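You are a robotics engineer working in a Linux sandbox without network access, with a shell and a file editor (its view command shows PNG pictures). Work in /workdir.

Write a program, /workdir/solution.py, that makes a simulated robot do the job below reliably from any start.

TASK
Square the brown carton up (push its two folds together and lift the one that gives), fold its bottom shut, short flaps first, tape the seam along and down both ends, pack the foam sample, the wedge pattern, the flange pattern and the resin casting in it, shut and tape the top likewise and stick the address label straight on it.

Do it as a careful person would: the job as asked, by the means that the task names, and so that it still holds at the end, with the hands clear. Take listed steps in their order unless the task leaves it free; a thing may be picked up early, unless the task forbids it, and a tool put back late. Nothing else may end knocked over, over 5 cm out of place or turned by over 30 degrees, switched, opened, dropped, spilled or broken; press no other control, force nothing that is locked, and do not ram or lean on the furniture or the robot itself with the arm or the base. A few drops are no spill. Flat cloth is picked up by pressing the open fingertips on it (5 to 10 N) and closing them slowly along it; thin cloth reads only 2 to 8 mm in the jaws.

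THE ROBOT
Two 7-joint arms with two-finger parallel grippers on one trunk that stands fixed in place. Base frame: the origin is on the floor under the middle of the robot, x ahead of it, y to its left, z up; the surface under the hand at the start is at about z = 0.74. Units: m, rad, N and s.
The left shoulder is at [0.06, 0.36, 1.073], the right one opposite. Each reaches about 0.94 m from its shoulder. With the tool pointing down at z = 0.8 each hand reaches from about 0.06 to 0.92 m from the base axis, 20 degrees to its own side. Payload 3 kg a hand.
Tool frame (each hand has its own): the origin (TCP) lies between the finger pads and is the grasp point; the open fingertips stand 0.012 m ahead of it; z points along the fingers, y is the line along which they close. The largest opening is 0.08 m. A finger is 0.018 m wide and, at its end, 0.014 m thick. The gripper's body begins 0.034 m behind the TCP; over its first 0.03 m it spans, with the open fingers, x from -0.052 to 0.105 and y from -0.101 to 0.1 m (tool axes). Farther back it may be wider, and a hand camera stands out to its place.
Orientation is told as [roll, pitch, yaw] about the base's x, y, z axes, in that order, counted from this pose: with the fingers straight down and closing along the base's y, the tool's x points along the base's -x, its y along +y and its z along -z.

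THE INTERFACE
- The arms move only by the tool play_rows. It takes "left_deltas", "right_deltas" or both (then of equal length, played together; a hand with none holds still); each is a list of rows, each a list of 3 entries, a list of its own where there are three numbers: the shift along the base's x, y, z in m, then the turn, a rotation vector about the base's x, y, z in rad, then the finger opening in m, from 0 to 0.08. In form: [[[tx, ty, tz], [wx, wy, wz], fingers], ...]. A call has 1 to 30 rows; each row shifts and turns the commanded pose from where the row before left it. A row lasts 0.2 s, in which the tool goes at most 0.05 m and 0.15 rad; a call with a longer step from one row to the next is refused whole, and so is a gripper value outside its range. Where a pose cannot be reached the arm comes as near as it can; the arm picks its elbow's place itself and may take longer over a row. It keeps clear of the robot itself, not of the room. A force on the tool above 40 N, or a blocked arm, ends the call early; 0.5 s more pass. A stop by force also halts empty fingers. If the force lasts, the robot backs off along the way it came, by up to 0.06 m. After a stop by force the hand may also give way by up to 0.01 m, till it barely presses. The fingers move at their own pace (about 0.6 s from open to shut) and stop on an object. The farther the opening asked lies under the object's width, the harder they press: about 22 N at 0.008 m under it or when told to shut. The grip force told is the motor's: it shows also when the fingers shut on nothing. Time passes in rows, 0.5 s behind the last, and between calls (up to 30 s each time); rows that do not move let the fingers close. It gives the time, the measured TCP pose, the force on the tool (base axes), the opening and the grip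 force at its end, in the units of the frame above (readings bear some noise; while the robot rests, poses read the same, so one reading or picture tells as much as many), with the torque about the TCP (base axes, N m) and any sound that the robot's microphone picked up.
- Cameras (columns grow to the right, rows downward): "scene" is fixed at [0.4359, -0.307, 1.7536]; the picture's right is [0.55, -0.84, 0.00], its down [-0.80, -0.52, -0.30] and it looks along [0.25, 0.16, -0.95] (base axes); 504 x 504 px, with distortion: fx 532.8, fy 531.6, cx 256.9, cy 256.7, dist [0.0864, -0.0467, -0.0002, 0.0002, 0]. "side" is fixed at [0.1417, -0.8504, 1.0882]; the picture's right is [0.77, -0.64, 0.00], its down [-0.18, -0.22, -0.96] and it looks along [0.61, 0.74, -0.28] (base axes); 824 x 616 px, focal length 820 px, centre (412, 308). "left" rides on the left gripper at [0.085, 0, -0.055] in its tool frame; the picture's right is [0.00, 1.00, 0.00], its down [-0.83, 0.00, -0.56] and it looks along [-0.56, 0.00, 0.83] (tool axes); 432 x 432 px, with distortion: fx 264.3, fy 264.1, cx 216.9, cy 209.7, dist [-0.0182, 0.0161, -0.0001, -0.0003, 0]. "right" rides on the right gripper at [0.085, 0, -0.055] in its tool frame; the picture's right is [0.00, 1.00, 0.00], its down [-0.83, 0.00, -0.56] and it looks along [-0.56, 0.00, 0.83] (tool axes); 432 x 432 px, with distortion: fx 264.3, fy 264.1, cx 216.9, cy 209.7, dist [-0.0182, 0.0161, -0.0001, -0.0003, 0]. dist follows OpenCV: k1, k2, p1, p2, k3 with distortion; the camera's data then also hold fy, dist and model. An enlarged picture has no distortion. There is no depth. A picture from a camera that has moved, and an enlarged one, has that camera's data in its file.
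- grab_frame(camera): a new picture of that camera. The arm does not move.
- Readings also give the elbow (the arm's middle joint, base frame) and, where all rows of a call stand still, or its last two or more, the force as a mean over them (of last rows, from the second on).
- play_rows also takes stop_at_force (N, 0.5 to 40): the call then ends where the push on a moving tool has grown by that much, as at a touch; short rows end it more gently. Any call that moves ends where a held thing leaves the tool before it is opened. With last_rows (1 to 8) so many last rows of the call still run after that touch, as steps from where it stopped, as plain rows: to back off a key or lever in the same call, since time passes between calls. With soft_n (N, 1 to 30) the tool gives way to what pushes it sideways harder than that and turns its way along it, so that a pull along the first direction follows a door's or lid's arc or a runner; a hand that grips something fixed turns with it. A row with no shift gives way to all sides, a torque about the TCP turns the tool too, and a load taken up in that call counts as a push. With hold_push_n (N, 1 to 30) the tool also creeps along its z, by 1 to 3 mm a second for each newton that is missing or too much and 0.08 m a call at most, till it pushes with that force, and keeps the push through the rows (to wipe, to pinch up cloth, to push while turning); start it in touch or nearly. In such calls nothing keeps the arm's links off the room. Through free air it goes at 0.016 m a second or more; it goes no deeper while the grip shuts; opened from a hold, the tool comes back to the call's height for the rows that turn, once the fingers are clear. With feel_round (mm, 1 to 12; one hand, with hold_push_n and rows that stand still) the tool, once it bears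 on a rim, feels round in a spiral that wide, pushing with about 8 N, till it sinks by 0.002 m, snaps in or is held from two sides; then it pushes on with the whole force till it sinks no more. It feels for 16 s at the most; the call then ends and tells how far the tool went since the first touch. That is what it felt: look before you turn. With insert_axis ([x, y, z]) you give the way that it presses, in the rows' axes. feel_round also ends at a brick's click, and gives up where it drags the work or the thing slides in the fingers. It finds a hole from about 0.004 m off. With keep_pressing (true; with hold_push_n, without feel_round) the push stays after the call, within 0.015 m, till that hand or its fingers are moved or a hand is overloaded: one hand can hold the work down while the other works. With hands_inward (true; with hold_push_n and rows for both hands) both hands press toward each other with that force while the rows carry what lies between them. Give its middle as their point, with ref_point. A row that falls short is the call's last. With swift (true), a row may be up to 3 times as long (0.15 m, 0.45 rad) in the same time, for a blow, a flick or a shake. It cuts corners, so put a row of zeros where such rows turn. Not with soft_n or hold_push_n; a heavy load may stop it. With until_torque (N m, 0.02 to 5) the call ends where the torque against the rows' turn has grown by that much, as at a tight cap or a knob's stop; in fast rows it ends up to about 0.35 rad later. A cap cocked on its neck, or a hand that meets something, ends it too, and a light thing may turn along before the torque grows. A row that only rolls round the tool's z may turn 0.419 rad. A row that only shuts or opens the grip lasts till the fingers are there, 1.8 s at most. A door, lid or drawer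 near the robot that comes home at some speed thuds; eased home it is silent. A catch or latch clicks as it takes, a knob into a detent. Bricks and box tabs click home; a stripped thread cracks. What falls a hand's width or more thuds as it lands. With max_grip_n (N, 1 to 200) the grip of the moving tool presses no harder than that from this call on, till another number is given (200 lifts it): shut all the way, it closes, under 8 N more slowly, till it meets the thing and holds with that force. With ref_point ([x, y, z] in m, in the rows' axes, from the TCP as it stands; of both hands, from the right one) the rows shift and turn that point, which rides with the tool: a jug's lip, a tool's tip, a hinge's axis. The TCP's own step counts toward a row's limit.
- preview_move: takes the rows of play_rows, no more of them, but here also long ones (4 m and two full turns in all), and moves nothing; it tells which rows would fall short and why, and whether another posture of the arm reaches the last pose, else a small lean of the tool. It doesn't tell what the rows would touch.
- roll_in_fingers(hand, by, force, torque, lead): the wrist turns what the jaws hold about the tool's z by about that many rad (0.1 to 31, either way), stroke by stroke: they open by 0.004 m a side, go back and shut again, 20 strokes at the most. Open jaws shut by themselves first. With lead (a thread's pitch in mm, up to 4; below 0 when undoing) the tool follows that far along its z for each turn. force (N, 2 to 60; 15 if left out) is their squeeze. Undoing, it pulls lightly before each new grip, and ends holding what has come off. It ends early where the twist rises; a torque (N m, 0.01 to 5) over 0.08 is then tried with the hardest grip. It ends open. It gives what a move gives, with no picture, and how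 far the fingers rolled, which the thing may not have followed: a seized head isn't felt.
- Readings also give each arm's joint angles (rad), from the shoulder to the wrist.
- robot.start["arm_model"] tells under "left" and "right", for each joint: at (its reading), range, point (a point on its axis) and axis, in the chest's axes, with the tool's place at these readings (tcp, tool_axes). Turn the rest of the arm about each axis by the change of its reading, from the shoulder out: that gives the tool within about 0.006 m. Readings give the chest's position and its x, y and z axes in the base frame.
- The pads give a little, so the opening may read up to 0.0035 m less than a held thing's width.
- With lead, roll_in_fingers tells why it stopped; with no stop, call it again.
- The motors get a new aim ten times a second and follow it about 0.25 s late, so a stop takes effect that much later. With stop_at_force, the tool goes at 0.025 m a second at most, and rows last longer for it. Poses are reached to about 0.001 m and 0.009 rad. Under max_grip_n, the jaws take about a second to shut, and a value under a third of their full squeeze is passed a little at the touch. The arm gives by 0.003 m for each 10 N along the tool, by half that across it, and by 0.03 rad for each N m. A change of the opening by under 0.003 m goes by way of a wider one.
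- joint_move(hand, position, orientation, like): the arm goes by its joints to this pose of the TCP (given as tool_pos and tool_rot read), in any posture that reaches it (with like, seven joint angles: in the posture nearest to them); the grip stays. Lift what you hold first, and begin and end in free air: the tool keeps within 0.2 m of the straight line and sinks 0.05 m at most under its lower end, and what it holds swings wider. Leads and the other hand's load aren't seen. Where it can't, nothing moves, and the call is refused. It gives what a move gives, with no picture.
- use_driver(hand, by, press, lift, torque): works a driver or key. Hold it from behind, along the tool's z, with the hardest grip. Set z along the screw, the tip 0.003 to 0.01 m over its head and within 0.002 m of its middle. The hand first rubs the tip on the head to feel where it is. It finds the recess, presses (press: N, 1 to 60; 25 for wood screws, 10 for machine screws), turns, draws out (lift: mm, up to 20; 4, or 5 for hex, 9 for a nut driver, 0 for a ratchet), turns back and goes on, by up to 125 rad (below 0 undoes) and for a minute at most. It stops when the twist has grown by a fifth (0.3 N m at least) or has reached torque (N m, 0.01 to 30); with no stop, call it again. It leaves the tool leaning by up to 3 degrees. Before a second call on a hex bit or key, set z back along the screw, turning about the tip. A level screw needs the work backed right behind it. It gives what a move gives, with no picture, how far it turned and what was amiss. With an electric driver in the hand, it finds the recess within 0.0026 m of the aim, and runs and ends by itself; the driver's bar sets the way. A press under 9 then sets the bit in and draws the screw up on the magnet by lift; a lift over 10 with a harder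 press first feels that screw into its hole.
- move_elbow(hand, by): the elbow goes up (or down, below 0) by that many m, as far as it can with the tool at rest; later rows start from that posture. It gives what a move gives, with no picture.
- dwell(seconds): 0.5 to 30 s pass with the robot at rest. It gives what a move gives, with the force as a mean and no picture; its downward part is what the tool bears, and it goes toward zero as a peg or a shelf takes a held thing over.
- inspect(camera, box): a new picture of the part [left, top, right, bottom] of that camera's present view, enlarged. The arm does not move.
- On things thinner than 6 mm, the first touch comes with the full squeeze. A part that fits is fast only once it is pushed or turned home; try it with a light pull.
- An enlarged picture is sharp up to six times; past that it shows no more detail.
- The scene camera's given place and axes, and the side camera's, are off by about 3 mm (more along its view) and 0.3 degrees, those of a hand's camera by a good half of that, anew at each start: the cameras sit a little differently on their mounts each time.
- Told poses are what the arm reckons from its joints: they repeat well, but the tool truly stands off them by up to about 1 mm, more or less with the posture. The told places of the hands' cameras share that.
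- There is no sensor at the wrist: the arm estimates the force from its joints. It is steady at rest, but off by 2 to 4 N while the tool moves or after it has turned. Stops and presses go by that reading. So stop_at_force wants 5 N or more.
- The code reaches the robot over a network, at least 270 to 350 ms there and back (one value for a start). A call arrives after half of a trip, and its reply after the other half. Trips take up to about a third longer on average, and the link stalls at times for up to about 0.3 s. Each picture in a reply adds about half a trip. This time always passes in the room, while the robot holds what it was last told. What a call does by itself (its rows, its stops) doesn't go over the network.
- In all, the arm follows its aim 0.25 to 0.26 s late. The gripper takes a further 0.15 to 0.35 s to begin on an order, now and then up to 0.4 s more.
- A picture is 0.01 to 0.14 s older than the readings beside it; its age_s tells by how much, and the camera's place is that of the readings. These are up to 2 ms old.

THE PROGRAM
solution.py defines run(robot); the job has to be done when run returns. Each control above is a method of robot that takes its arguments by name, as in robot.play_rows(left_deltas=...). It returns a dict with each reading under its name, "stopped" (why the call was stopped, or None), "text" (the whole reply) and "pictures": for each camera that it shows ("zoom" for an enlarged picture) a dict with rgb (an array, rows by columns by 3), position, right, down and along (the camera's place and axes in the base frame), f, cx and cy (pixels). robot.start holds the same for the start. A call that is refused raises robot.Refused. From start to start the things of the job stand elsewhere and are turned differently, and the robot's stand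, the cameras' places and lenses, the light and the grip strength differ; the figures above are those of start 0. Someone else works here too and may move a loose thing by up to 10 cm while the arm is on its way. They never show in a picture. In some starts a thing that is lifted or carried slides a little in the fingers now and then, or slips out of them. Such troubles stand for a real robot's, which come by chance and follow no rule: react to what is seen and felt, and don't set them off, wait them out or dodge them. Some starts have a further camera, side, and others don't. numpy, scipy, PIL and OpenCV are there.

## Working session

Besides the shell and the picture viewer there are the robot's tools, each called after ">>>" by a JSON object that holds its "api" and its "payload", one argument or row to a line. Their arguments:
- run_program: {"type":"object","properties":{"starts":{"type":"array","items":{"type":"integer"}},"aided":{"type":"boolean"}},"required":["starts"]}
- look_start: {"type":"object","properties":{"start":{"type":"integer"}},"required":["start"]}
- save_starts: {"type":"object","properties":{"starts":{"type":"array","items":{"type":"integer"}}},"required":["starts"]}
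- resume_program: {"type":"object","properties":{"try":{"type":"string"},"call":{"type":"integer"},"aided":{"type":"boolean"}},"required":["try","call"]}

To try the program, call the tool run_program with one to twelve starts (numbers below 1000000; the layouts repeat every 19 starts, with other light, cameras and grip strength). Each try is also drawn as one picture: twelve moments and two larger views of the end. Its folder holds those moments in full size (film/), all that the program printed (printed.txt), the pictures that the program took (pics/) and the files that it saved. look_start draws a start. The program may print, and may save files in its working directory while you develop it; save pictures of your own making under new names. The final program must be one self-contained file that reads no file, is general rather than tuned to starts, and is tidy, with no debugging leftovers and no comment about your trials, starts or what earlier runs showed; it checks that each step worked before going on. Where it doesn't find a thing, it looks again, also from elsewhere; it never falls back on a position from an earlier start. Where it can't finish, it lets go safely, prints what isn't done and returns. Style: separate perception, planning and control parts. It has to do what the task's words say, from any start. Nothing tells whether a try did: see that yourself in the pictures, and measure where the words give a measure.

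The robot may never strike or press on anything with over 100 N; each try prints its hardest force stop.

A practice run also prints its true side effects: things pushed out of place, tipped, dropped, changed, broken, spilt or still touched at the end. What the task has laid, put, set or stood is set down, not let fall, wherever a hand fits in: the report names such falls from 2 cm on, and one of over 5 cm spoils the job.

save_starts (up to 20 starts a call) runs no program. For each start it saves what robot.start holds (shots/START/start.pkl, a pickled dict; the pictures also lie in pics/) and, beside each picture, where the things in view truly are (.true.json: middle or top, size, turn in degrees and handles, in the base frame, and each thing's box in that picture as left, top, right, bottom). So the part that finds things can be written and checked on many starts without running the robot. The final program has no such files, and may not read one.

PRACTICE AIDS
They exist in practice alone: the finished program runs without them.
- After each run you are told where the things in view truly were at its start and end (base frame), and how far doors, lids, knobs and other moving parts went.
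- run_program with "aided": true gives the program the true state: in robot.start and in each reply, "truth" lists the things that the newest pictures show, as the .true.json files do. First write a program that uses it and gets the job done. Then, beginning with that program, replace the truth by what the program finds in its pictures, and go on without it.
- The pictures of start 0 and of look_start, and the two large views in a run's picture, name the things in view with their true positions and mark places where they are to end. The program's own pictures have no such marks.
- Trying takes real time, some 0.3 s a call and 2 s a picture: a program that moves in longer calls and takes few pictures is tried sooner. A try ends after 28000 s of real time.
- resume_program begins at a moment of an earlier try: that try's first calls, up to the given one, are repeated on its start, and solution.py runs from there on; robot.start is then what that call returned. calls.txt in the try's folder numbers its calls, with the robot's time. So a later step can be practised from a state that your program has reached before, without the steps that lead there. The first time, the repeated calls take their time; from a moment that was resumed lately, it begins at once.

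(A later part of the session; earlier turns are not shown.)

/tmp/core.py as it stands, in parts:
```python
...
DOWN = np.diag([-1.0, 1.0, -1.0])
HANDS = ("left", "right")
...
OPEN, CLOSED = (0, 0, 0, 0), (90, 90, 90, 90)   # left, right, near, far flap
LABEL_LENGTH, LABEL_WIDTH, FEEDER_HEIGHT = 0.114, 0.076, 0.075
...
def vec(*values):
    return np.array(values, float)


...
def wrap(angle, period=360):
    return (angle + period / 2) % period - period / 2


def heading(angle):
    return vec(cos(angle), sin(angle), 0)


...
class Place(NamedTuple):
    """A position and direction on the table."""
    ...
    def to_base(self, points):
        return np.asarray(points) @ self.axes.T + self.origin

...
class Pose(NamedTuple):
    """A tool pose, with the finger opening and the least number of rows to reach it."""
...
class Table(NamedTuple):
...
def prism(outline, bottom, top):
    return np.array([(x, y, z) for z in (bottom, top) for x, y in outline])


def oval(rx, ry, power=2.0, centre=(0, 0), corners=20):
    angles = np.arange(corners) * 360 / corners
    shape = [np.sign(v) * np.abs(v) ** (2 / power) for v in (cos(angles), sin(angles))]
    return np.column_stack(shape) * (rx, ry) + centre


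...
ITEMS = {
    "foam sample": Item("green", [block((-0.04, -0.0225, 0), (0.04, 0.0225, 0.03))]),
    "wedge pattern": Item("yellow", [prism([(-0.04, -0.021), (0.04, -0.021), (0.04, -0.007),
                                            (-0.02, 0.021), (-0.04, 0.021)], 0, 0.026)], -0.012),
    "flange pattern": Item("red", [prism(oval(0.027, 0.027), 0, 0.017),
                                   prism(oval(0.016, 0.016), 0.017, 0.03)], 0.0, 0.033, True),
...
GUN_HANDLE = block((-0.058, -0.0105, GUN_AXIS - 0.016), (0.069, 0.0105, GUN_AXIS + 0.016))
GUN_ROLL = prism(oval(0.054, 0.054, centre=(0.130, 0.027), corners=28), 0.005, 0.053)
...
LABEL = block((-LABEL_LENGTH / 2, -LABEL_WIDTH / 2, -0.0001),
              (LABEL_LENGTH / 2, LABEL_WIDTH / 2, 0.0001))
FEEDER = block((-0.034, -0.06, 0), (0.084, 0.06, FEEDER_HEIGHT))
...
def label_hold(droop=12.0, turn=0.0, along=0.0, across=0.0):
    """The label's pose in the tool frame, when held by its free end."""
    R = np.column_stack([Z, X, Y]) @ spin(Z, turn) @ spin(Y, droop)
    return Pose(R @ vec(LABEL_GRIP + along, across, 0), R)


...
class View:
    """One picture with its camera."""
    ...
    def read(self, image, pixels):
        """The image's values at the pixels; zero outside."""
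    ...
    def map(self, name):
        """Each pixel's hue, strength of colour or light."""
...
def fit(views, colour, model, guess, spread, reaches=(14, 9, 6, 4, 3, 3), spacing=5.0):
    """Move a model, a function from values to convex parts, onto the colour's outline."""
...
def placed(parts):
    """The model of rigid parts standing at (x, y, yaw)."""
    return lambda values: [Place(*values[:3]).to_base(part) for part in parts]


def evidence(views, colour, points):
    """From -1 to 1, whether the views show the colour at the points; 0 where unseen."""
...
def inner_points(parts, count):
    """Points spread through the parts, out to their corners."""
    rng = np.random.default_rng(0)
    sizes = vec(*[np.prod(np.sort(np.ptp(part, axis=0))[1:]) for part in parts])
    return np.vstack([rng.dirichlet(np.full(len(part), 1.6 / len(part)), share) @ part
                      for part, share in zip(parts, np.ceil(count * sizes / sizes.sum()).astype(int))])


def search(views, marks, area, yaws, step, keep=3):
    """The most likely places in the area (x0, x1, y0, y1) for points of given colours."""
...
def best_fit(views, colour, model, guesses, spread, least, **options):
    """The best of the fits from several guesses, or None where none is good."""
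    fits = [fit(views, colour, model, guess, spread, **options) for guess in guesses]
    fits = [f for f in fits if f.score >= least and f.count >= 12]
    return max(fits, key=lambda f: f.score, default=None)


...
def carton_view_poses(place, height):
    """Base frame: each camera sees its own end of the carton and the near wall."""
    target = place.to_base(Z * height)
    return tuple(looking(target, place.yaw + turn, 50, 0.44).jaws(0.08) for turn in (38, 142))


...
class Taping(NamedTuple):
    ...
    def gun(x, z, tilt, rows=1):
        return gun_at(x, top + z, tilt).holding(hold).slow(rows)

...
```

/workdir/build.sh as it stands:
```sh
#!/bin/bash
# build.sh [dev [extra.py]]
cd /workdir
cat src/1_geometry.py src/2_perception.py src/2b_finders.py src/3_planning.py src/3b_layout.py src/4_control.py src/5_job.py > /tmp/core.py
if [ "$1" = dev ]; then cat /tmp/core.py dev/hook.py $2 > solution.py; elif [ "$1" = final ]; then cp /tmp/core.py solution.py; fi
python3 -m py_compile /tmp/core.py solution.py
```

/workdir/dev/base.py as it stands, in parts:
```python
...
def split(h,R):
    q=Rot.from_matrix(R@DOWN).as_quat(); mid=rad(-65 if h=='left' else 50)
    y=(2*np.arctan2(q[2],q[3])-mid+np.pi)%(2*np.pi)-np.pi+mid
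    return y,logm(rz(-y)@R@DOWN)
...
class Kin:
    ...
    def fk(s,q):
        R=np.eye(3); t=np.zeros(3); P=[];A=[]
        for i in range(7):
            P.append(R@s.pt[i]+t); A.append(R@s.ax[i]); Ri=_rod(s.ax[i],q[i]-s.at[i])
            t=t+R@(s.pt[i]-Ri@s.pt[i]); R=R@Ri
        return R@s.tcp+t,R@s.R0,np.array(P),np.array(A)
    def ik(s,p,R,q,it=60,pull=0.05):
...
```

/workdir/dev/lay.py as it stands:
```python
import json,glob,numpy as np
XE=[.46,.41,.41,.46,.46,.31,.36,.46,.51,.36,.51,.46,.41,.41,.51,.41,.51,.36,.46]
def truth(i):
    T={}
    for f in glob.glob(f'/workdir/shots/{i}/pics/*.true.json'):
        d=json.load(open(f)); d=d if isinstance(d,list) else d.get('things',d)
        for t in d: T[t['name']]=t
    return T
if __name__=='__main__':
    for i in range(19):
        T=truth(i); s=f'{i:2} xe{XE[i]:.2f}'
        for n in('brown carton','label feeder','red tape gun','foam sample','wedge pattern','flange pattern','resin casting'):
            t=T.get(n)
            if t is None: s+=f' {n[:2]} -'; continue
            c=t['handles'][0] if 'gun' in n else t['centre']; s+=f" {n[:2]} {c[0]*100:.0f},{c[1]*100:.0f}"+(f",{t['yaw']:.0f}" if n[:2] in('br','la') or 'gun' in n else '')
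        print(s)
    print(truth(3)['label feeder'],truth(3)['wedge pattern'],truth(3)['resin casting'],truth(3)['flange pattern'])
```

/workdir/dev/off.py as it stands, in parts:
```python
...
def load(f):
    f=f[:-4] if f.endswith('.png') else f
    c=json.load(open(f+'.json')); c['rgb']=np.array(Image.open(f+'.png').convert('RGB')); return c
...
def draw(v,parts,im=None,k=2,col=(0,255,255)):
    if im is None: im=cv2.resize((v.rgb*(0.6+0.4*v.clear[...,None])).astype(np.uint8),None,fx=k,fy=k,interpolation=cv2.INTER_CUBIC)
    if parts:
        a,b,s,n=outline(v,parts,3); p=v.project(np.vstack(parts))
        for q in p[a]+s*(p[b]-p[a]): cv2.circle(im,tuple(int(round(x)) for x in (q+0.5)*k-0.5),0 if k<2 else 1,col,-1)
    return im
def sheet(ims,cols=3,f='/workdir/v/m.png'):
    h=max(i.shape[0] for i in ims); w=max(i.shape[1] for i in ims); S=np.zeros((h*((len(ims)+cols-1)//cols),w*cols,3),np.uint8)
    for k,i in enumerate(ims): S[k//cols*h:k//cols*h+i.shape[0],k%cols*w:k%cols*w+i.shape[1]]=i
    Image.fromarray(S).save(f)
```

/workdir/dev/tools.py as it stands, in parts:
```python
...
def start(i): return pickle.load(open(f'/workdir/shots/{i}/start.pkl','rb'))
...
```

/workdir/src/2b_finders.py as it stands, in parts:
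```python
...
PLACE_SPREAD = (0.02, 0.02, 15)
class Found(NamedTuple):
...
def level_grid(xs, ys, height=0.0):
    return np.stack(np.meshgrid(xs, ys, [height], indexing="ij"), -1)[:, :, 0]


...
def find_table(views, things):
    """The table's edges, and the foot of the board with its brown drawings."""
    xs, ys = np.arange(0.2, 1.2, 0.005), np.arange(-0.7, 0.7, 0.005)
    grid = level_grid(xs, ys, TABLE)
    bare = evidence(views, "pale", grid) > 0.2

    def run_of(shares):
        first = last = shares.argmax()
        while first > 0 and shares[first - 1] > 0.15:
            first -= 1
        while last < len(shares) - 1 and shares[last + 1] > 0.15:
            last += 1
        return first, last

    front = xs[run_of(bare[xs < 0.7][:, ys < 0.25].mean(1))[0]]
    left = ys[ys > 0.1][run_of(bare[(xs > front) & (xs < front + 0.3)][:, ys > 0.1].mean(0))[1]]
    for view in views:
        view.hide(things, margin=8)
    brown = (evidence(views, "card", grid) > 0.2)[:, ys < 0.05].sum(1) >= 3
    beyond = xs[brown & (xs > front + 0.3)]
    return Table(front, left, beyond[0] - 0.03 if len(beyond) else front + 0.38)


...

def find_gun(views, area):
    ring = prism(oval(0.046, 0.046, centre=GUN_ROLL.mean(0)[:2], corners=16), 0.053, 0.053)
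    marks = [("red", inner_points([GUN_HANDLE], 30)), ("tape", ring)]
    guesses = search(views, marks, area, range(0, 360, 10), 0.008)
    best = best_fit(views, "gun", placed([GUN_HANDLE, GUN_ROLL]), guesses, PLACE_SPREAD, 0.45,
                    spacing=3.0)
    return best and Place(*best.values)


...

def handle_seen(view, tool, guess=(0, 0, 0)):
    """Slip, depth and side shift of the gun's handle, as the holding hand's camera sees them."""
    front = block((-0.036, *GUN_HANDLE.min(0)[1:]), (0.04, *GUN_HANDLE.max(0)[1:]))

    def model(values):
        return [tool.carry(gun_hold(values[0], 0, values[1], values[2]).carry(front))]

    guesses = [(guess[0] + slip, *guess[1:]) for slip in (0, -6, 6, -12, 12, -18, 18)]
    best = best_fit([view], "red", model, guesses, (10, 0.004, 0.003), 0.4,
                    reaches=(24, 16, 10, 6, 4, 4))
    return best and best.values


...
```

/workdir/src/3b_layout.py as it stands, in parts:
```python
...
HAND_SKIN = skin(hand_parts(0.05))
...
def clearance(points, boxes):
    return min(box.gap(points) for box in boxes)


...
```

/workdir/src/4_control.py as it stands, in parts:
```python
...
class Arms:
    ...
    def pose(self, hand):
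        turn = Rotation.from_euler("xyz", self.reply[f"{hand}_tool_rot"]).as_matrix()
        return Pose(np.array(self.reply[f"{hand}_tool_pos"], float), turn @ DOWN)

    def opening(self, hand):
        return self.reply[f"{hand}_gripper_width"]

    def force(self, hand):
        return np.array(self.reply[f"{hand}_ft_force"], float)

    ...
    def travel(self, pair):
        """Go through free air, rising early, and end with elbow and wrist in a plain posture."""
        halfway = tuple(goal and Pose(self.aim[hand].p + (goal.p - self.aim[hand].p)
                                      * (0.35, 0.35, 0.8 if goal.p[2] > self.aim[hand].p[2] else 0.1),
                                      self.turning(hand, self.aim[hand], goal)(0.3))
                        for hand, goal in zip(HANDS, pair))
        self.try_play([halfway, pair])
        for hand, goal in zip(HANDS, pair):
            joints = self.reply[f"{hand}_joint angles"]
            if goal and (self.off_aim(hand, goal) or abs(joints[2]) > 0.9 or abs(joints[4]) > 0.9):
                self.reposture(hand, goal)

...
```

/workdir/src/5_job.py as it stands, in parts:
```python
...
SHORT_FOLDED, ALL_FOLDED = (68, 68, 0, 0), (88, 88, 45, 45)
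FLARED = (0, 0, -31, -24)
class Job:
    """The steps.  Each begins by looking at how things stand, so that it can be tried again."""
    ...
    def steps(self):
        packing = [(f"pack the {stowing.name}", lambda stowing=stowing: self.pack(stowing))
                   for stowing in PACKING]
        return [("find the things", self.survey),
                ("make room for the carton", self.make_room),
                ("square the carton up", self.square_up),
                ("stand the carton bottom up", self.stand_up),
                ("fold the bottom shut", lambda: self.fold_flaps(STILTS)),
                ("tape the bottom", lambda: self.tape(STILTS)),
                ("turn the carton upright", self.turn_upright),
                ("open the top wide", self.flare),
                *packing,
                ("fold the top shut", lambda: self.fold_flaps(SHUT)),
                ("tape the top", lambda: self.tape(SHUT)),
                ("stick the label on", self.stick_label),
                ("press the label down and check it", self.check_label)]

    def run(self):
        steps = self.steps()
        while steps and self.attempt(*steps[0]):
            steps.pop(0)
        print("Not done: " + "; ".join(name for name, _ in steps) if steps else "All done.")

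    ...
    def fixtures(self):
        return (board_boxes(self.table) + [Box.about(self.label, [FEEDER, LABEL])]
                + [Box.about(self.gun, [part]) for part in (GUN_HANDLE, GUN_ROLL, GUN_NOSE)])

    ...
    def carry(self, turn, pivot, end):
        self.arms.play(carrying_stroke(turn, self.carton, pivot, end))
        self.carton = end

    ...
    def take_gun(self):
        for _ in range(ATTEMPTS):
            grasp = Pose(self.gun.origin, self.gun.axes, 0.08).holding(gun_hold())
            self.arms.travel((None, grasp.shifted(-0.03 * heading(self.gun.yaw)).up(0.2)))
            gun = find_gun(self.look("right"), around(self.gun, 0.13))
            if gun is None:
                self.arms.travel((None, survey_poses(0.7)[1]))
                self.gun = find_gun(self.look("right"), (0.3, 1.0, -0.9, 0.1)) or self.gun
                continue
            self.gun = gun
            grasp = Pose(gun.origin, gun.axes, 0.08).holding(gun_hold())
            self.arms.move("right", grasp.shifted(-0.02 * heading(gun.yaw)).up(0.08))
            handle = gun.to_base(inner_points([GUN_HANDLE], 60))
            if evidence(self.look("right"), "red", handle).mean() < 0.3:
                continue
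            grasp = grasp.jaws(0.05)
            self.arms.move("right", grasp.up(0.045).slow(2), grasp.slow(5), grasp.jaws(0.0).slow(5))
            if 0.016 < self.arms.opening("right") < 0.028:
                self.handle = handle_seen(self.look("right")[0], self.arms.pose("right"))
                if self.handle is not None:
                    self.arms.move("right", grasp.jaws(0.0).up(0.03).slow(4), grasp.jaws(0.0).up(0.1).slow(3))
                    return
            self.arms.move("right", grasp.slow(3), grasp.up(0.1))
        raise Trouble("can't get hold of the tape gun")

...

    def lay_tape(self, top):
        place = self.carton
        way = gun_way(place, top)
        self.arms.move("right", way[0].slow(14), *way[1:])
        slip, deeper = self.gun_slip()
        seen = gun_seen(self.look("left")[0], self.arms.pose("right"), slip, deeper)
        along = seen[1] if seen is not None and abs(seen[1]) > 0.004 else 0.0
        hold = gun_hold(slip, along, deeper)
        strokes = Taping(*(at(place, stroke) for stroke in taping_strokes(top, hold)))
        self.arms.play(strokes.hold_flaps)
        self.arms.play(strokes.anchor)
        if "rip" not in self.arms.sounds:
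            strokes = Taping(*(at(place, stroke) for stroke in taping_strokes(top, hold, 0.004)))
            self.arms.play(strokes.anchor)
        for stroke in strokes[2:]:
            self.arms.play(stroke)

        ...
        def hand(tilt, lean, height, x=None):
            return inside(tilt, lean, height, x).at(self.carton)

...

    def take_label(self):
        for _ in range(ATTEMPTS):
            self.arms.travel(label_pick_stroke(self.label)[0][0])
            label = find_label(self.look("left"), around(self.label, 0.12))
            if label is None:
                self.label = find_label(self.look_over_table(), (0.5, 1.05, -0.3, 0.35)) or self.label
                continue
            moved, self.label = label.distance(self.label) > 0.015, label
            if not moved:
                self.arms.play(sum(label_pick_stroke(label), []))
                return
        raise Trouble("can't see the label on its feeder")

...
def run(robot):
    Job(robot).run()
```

```bash
cd /workdir; cat > /tmp/t3.py <<'E'
exec(open('/workdir/dev/off.py').read())
L=pickle.load(open('/workdir/dev/layouts.pkl','rb')); ims=[]
for i in(2,5):
    for cam in('side','scene','right'):
        v=View(load(f'/workdir/shots/{i}/pics/000_{cam}')); im=draw(v,placed([GUN_HANDLE,GUN_ROLL])(L[i]['gun']),k=1); ims.append(cv2.resize(im,(int(im.shape[1]*400/im.shape[0]),400)))
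sheet(ims)
E
python3 /tmp/t3.py
```

```text
(no output)
```

View /workdir/v/m.png

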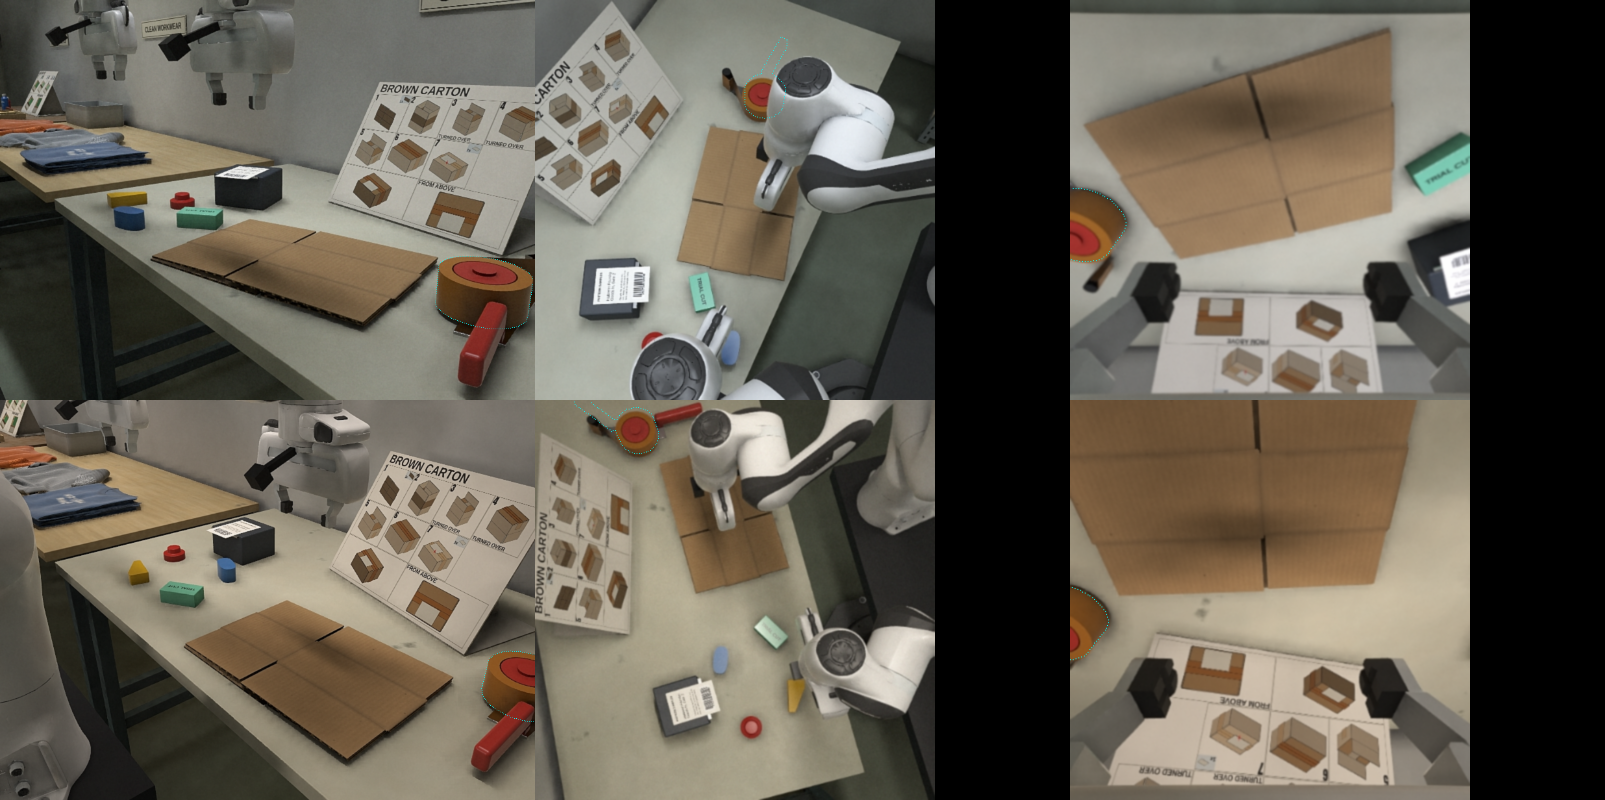

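```bash
cd /workdir; python3 - <<'E'
p='src/2b_finders.py'; s=open(p).read()
a=s.index('def find_gun('); b=s.index('def handle_seen(')
s=s[:a]+'''def handle_at(views, gun):
    """From -1 to 1, whether the views show the gun's handle at this place."""
    return evidence(views, "red", gun.to_base(inner_points([GUN_HANDLE], 60))).mean()


def find_gun(views, area):
    ring = prism(oval(0.046, 0.046, centre=GUN_ROLL.mean(0)[:2], corners=16), 0.053, 0.053)
    marks = [("red", inner_points([GUN_HANDLE], 30)), ("tape", ring)]
    guesses = [place for place in search(views, marks, area, range(-180, 180, 10), 0.008, keep=6)
               if handle_at(views, place) > 0.1]
    best = best_fit(views, "gun", placed([GUN_HANDLE, GUN_ROLL]), guesses, PLACE_SPREAD, 0.45,
                    spacing=3.0)
    return best and Place(*best.values)


def find_label(views, area):
    """The place of the label: its dark feeder is found first, and then which way the label lies on it."""
    rim = level_grid(np.arange(-0.025, 0.08, 0.015), (-0.05, 0.05), FEEDER_HEIGHT).reshape(-1, 3)
    rear = level_grid((0.07,), np.arange(-0.03, 0.031, 0.015), FEEDER_HEIGHT).reshape(-1, 3)
    paper = level_grid(np.arange(-0.05, 0.051, 0.02), (-0.031, 0.031), FEEDER_HEIGHT).reshape(-1, 3)
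    guesses = []
    for place in search(views, [("dark", np.vstack([rim, rear])), ("pale", paper)], area,
                        range(-90, 91, 10), 0.006):
        feeder = fit(views, "dark", placed([FEEDER]), place, PLACE_SPREAD, spacing=3.0)
        if feeder.score > 0.35:
            middle = Place(*feeder.values).to_base(FEEDER.mean(0))
            guesses += [Place(*(middle - heading(yaw) * FEEDER.mean(0)[0])[:2], wrap(yaw))
                        for yaw in feeder.values[2] + vec(0, 90, -90)]
    best = best_fit(views, "pale", placed([LABEL + Z * FEEDER_HEIGHT]), guesses, (0.005, 0.005, 4), 0.55,
                    reaches=(5, 4, 3, 3), spacing=3.0)
    return best and Place(*best.values)


'''+s[b:]
s=s.replace("beyond[0] - 0.03 if","beyond[0] - 0.04 if")
open(p,'w').write(s)
p='src/5_job.py'; s=open(p).read()
s=s.replace('''            handle = gun.to_base(inner_points([GUN_HANDLE], 60))
            if evidence(self.look("right"), "red", handle).mean() < 0.3:''','''            if handle_at(self.look("right"), gun) < 0.3:''')
open(p,'w').write(s)
E
./build.sh; python3 /tmp/t2.py | cut -c1-40,100-200
cat > dev/fake.py <<'E'
"""kinematic dry run: perception stubbed with the expected values"""
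exec(open('/workdir/dev/off.py').read())
import tools, inspect
KIN=tools.KIN; LAY=pickle.load(open('/workdir/dev/layouts.pkl','rb'))
class Fake:
    class Refused(Exception): pass
    def __init__(s,i):
        st=tools.start(i); s.q={h:np.array(st[h+'_joint angles']) for h in HANDS}; s.t=0; s.notes={}; s.calls=0
        s.cmd={h:KIN[h].fk(s.q[h])[:2] for h in HANDS}; s.w={h:0.08 for h in HANDS}; s.hold={h:0 for h in HANDS}; s.start=s.reply(); s.poses=[]
    def reply(s,text=''):
        r={'stopped':None,'text':text+'heard: rip\n','time':s.t}
        for h in HANDS:
            p,R=s.cmd[h]; r[h+'_tool_pos']=p; r[h+'_tool_rot']=Rotation.from_matrix(R@DOWN).as_euler('xyz'); r[h+'_gripper_width']=max(s.w[h],s.hold[h]); r[h+'_joint angles']=s.q[h]; r[h+'_ft_force']=np.zeros(3)
        return r
    def where(s):
        f=sys._getframe(); n=[]
        while f:
            if isinstance(f.f_locals.get('self'),Job): n.append(f.f_code.co_name)
            f=f.f_back
        return '/'.join(x for x in n[::-1] if x not in('run','attempt','<lambda>'))
    def play_rows(s,**kw):
        s.calls+=1; w=s.where()
        for h in HANDS:
            rows=kw.get(h+'_deltas')
            if not rows: continue
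            n=len(rows); assert n<=30
            for k,(d,r,g) in enumerate(rows):
                assert np.linalg.norm(d)<=0.05 and np.linalg.norm(r)<=0.15 and 0<=g<=0.08,(w,d,r,g)
                p,R=s.cmd[h]; p=p+d; R=Rotation.from_rotvec(r).as_matrix()@R; s.cmd[h]=p,R; s.w[h]=g
                if KINEMATICS:
                    s.q[h],e,a=KIN[h].ik(p,R,s.q[h],it=25)
                    if e+0.2*a>0.004:
                        key=w+' '+h[0]; s.notes[key]=max(s.notes.get(key,(0,)),(round(e+0.2*a,3),s.calls,k,str(np.round(p,2)),str(np.round(s.q[h],1))))
                s.poses.append((w,h,Pose(p,R,g)))
        s.t+=n*0.2+0.85; return s.reply()
    def joint_move(s,hand,position,orientation,like):
        p=np.array(position); R=Rotation.from_euler('xyz',orientation).as_matrix()@DOWN
        s.q[hand],e,a=KIN[hand].ik(p,R,like,it=100); s.cmd[hand]=p,R; s.t+=4; s.notes['jm']=s.notes.get('jm',0)+1
        if e+0.2*a>0.004: s.notes['JM '+s.where()+hand]=e
        return s.reply()
def dry(i,verbose=False):
    L=LAY[i]; robot=Fake(i); G=globals(); W={'angle':2,'flaps':np.zeros(4),'stage':0,'taped':False}
    class J(Job):
        def look(self,*hands): robot.t+=0.6*len(hands or HANDS); return [None]*len(hands or HANDS)
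        def still_there(self,angle): self.look(); W['next']=sys._getframe(1).f_locals.get('lift') is not None; return True
        def see_carton(self,height,*stages):
            self.arms.travel(carton_view_poses(self.carton,height)); self.look(); w=robot.where(); k=W[w]=W.get(w,-1)+1
            if 'square_up' in w: return 0,vec(68 if W.get('next') else 2),None
            if 'stand_up' in w: return (1,vec(68),None) if k==0 else (0,vec(*OPEN),None)
            if 'fold' in w: return 0,vec(*[stages[0][1][j] for j in(0,1,3)][k%3]),None
            if 'turn_up' in w: return k,None,None
            if 'flare' in w: return 0,vec(*(OPEN,FLARED)[k]),None
            if 'taped' in w: return 0,vec(*(ALL_FOLDED,CLOSED)[k%2]),None
            return 0,vec(*CLOSED),None
        def pick(self,name,plan):
            for h in HANDS: robot.hold[h]=self.items[name][0].width
            if verbose: print('  pick',name,vec(*self.items[name][1]))
            g=Job.pick(self,name,plan)
            if g is None or g.room<0.004: robot.notes['grasp '+name+robot.where()]=g and round(g.room,3)
            return g
        def put_down(self,hand,pose): robot.notes['parked']=robot.notes.get('parked','')+hand[0]; Job.put_down(self,hand,pose)
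        def take_gun(self): robot.hold['right']=0.022; Job.take_gun(self)
    G.update(find_flat_carton=lambda *a:Found(Place(*L['carton']),vec(2),1),find_gun=lambda *a:Place(L['gun'][0],L['gun'][1],wrap(L['gun'][2])),find_label=lambda *a:Place(*L['label']),
      find_item=lambda v,item,near=None,area=None:Found(near or Place(*L['items'][[n for n in ITEMS if ITEMS[n] is item][0]]),(),1),find_table=lambda *a:Table(*L['table']),
      handle_at=lambda *a:1,handle_seen=lambda *a:np.zeros(3),gun_seen=lambda *a:None,tape_cover=lambda *a:(1,.04,.04),locate=lambda v,c,s,st,near:Found(near,st[0],1),packed_span=lambda *a:(0,0.03) if 'stow' in robot.poses[-40][0] else None,
      label_seen=lambda *a:label_hold(),find_stuck_label=lambda *a:vec(0,0,0))
    t0=time.process_time(); j=J(robot); j.run()
    gaps={}
    boxes=dict(zip(['board']*7+['feeder','gun','gun','gun'],[None]*11)); fx=j.fixtures(); groups={'board':fx[:7],'feeder':fx[7:8],'gun':fx[8:]}
    for w,h,P in robot.poses:
        pts=P.carry(HAND_SKIN[::2])
        if pts[:,2].min()>1.1: continue
        for n,b in groups.items():
            if (n=='gun' and '_gun' in w) or (n=='gun' and 'lay_tape' in w) or(n=='feeder' and 'take_label' in w): continue
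            c=clearance(pts,b)
            if c<0.01: k=n+':'+w.split('/')[0]+h[0]; gaps[k]=min(gaps.get(k,1),round(float(c),3))
    f=lambda p:'%.3f,%.3f,%d'%tuple(p)
    print(i,'t%.0f calls %d cpu %.0f'%(robot.t,robot.calls,time.process_time()-t0),'S',f(j.layout.squaring),'M',f(j.layout.turning),'W',f(j.layout.work),'L',f(j.carton),gaps,{k:v for k,v in robot.notes.items() if not isinstance(v,tuple)})
    for k,v in robot.notes.items():
        if isinstance(v,tuple): print('    ',k,*v)
    return j,robot
if __name__=='__main__':
    KINEMATICS=sys.argv[1]=='k'
    for i in map(int,sys.argv[2:]): dry(i)
E
python3 dev/fake.py k 3
```

```text
0 gun [  0.649  -0.609 -11.249] carton (0.002  0.    -0.733] table 0.46 [0.46  0.345 0.96 ] 2.1s
1 gun [ 0.554 -0.584  8.828] carton (arr.166] table 0.41 [0.495 0.45  0.875] 2.9s
2 gun [ 0.562 -0.685 19.097] carton (arr02 -0.    -0.387] table 0.41 [0.415 0.295 0.875] 2.4s
3 gun [  0.557  -0.75  -84.349] carton (.006 0.001 0.336] table 0.46 [0.465 0.35  0.725] 2.5s
4 gun [ 0.651 -0.664 23.057] carton (arr-0.    -0.06 ] table 0.46 [0.565 0.395 0.935] 2.5s
5 gun [ 0.535 -0.736  2.984] carton None] 2.3s
6 gun [ 0.486 -0.671 11.562] carton (arr01 -0.002 -0.409] table 0.36 [0.365 0.295 0.795] 2.4s
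7 gun [ 0.649 -0.68  19.157] carton (arr05 -0.    -0.282] table 0.46 [0.465 0.345 0.94 ] 2.2s
8 gun [ 0.701 -0.668 16.73 ] carton (arr6 0.001 0.588] table 0.51 [0.515 0.395 0.98 ] 2.8s
9 gun [ 0.5   -0.667 10.463] carton (arr03 -0.002 -0.365] table 0.36 [0.365 0.345 0.83 ] 1.9s
10 gun [ 0.632 -0.703  2.807] carton (ar002 -0.001 -0.644] table 0.51 [0.51  0.35  0.955] 2.2s
11 gun [ 0.678 -0.745 30.849] carton (ar109  0.365 -9.688] table 0.46 [0.455 0.3   0.94 ] 3.0s
12 gun [  0.659  -0.659 -12.523] carton  0.     0.    -0.303] table 0.41 [0.41  0.35  0.865] 2.5s
13 gun [ 0.554 -0.721 10.338] carton (ar116  0.333 37.754] table 0.41 [0.435 0.3   0.915] 3.1s
14 gun [ 0.658 -0.691 10.244] carton (ar003  0.001  0.232] table 0.51 [0.51  0.345 0.99 ] 2.4s
15 gun [ 0.521 -0.638 -2.614] carton (ar    -0.002  0.15 ] table 0.41 [0.41  0.345 0.82 ] 2.3s
16 gun [ 0.65  -0.695 14.078] carton (ar006  0.    -0.76 ] table 0.51 [0.51  0.345 0.9  ] 1.9s
17 gun [ 0.525 -0.665 -1.878] carton (ar0.024] table 0.36 [0.5  0.4  0.76] 3.0s
18 gun [ 0.604 -0.591 10.557] carton (ar005  0.003  0.069] table 0.46 [0.46 0.45 0.94] 2.5s
Could not pack the foam sample: there was no room to take it
Could not pack the foam sample: there was no room to take it
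Could not pack the foam sample: there was no room to take it
Could not pack the foam sample: there was no room to take it
Not done: pack the foam sample; pack the wedge pattern; pack the flange pattern; pack the resin casting; fold the top shut; tape the top; stick the label on; press the label down and check it
3 t379 calls 95 cpu 10 S 0.560,-0.240,-92 M 0.560,-0.165,-97 W 0.555,-0.140,-106 L 0.555,-0.140,-106 {'board:square_upr': -0.016, 'board:square_upl': -0.012} {'parked': 'lll', 'grasp foam samplemake_room/park/pick': None, 'jm': 4, 'grasp foam samplepack/pick': None, 'grasp foam samplepack/park/pick': None}
     stand_up/carry l 0.01 31 23 [ 0.56 -0.14  0.83] [-0.1  1.3  1.   2.  -0.  -0.6 -2. ]
     fold_flaps r 0.025 42 4 [ 0.38 -0.25  1.  ] [ 0.5 -0.7 -0.   3.  -1.6  0.6  2.1]
     fold_flaps/see_flaps/see_carton r 0.022 43 0 [ 0.38 -0.25  1.03] [ 0.9 -0.8 -0.4  3.  -1.6  0.9  1.9]
     flare/see_flaps/see_carton r 0.146 75 16 [ 0.4  -0.25  1.1 ] [ 1.1 -0.4 -0.6  2.5  2.7 -0.6 -2.9]
```

```bash
cd /workdir && ls && cat build.sh && wc -l src/*.py dev/*.py
```

```text
__pycache__
build.sh
dev
mk.sh
mont.py
pics
runs
shots
show.sh
solution.py
src
start0
tab.py
v
#!/bin/bash
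# build.sh [dev [extra.py]]
cd /workdir
cat src/1_geometry.py src/2_perception.py src/2b_finders.py src/3_planning.py src/3b_layout.py src/4_control.py src/5_job.py > /tmp/core.py
if [ "$1" = dev ]; then cat /tmp/core.py dev/hook.py $2 > solution.py; elif [ "$1" = final ]; then cp /tmp/core.py solution.py; fi
python3 -m py_compile /tmp/core.py solution.py
   308 src/1_geometry.py
   233 src/2_perception.py
   201 src/2b_finders.py
   428 src/3_planning.py
   172 src/3b_layout.py
   144 src/4_control.py
   504 src/5_job.py
   187 dev/base.py
    22 dev/e1.py
    28 dev/e10.py
    26 dev/e11.py
    15 dev/e12.py
    17 dev/e13.py
    49 dev/e2.py
    46 dev/e3.py
     6 dev/e4.py
     3 dev/e5.py
    17 dev/e6.py
     9 dev/e7.py
     6 dev/e8.py
     7 dev/e9.py
    84 dev/fake.py
    17 dev/lay.py
    51 dev/lib1.py
    47 dev/lib2.py
    18 dev/lib3.py
    54 dev/lib4.py
    22 dev/lib5.py
    22 dev/off.py
    45 dev/tools.py
  2788 total
```

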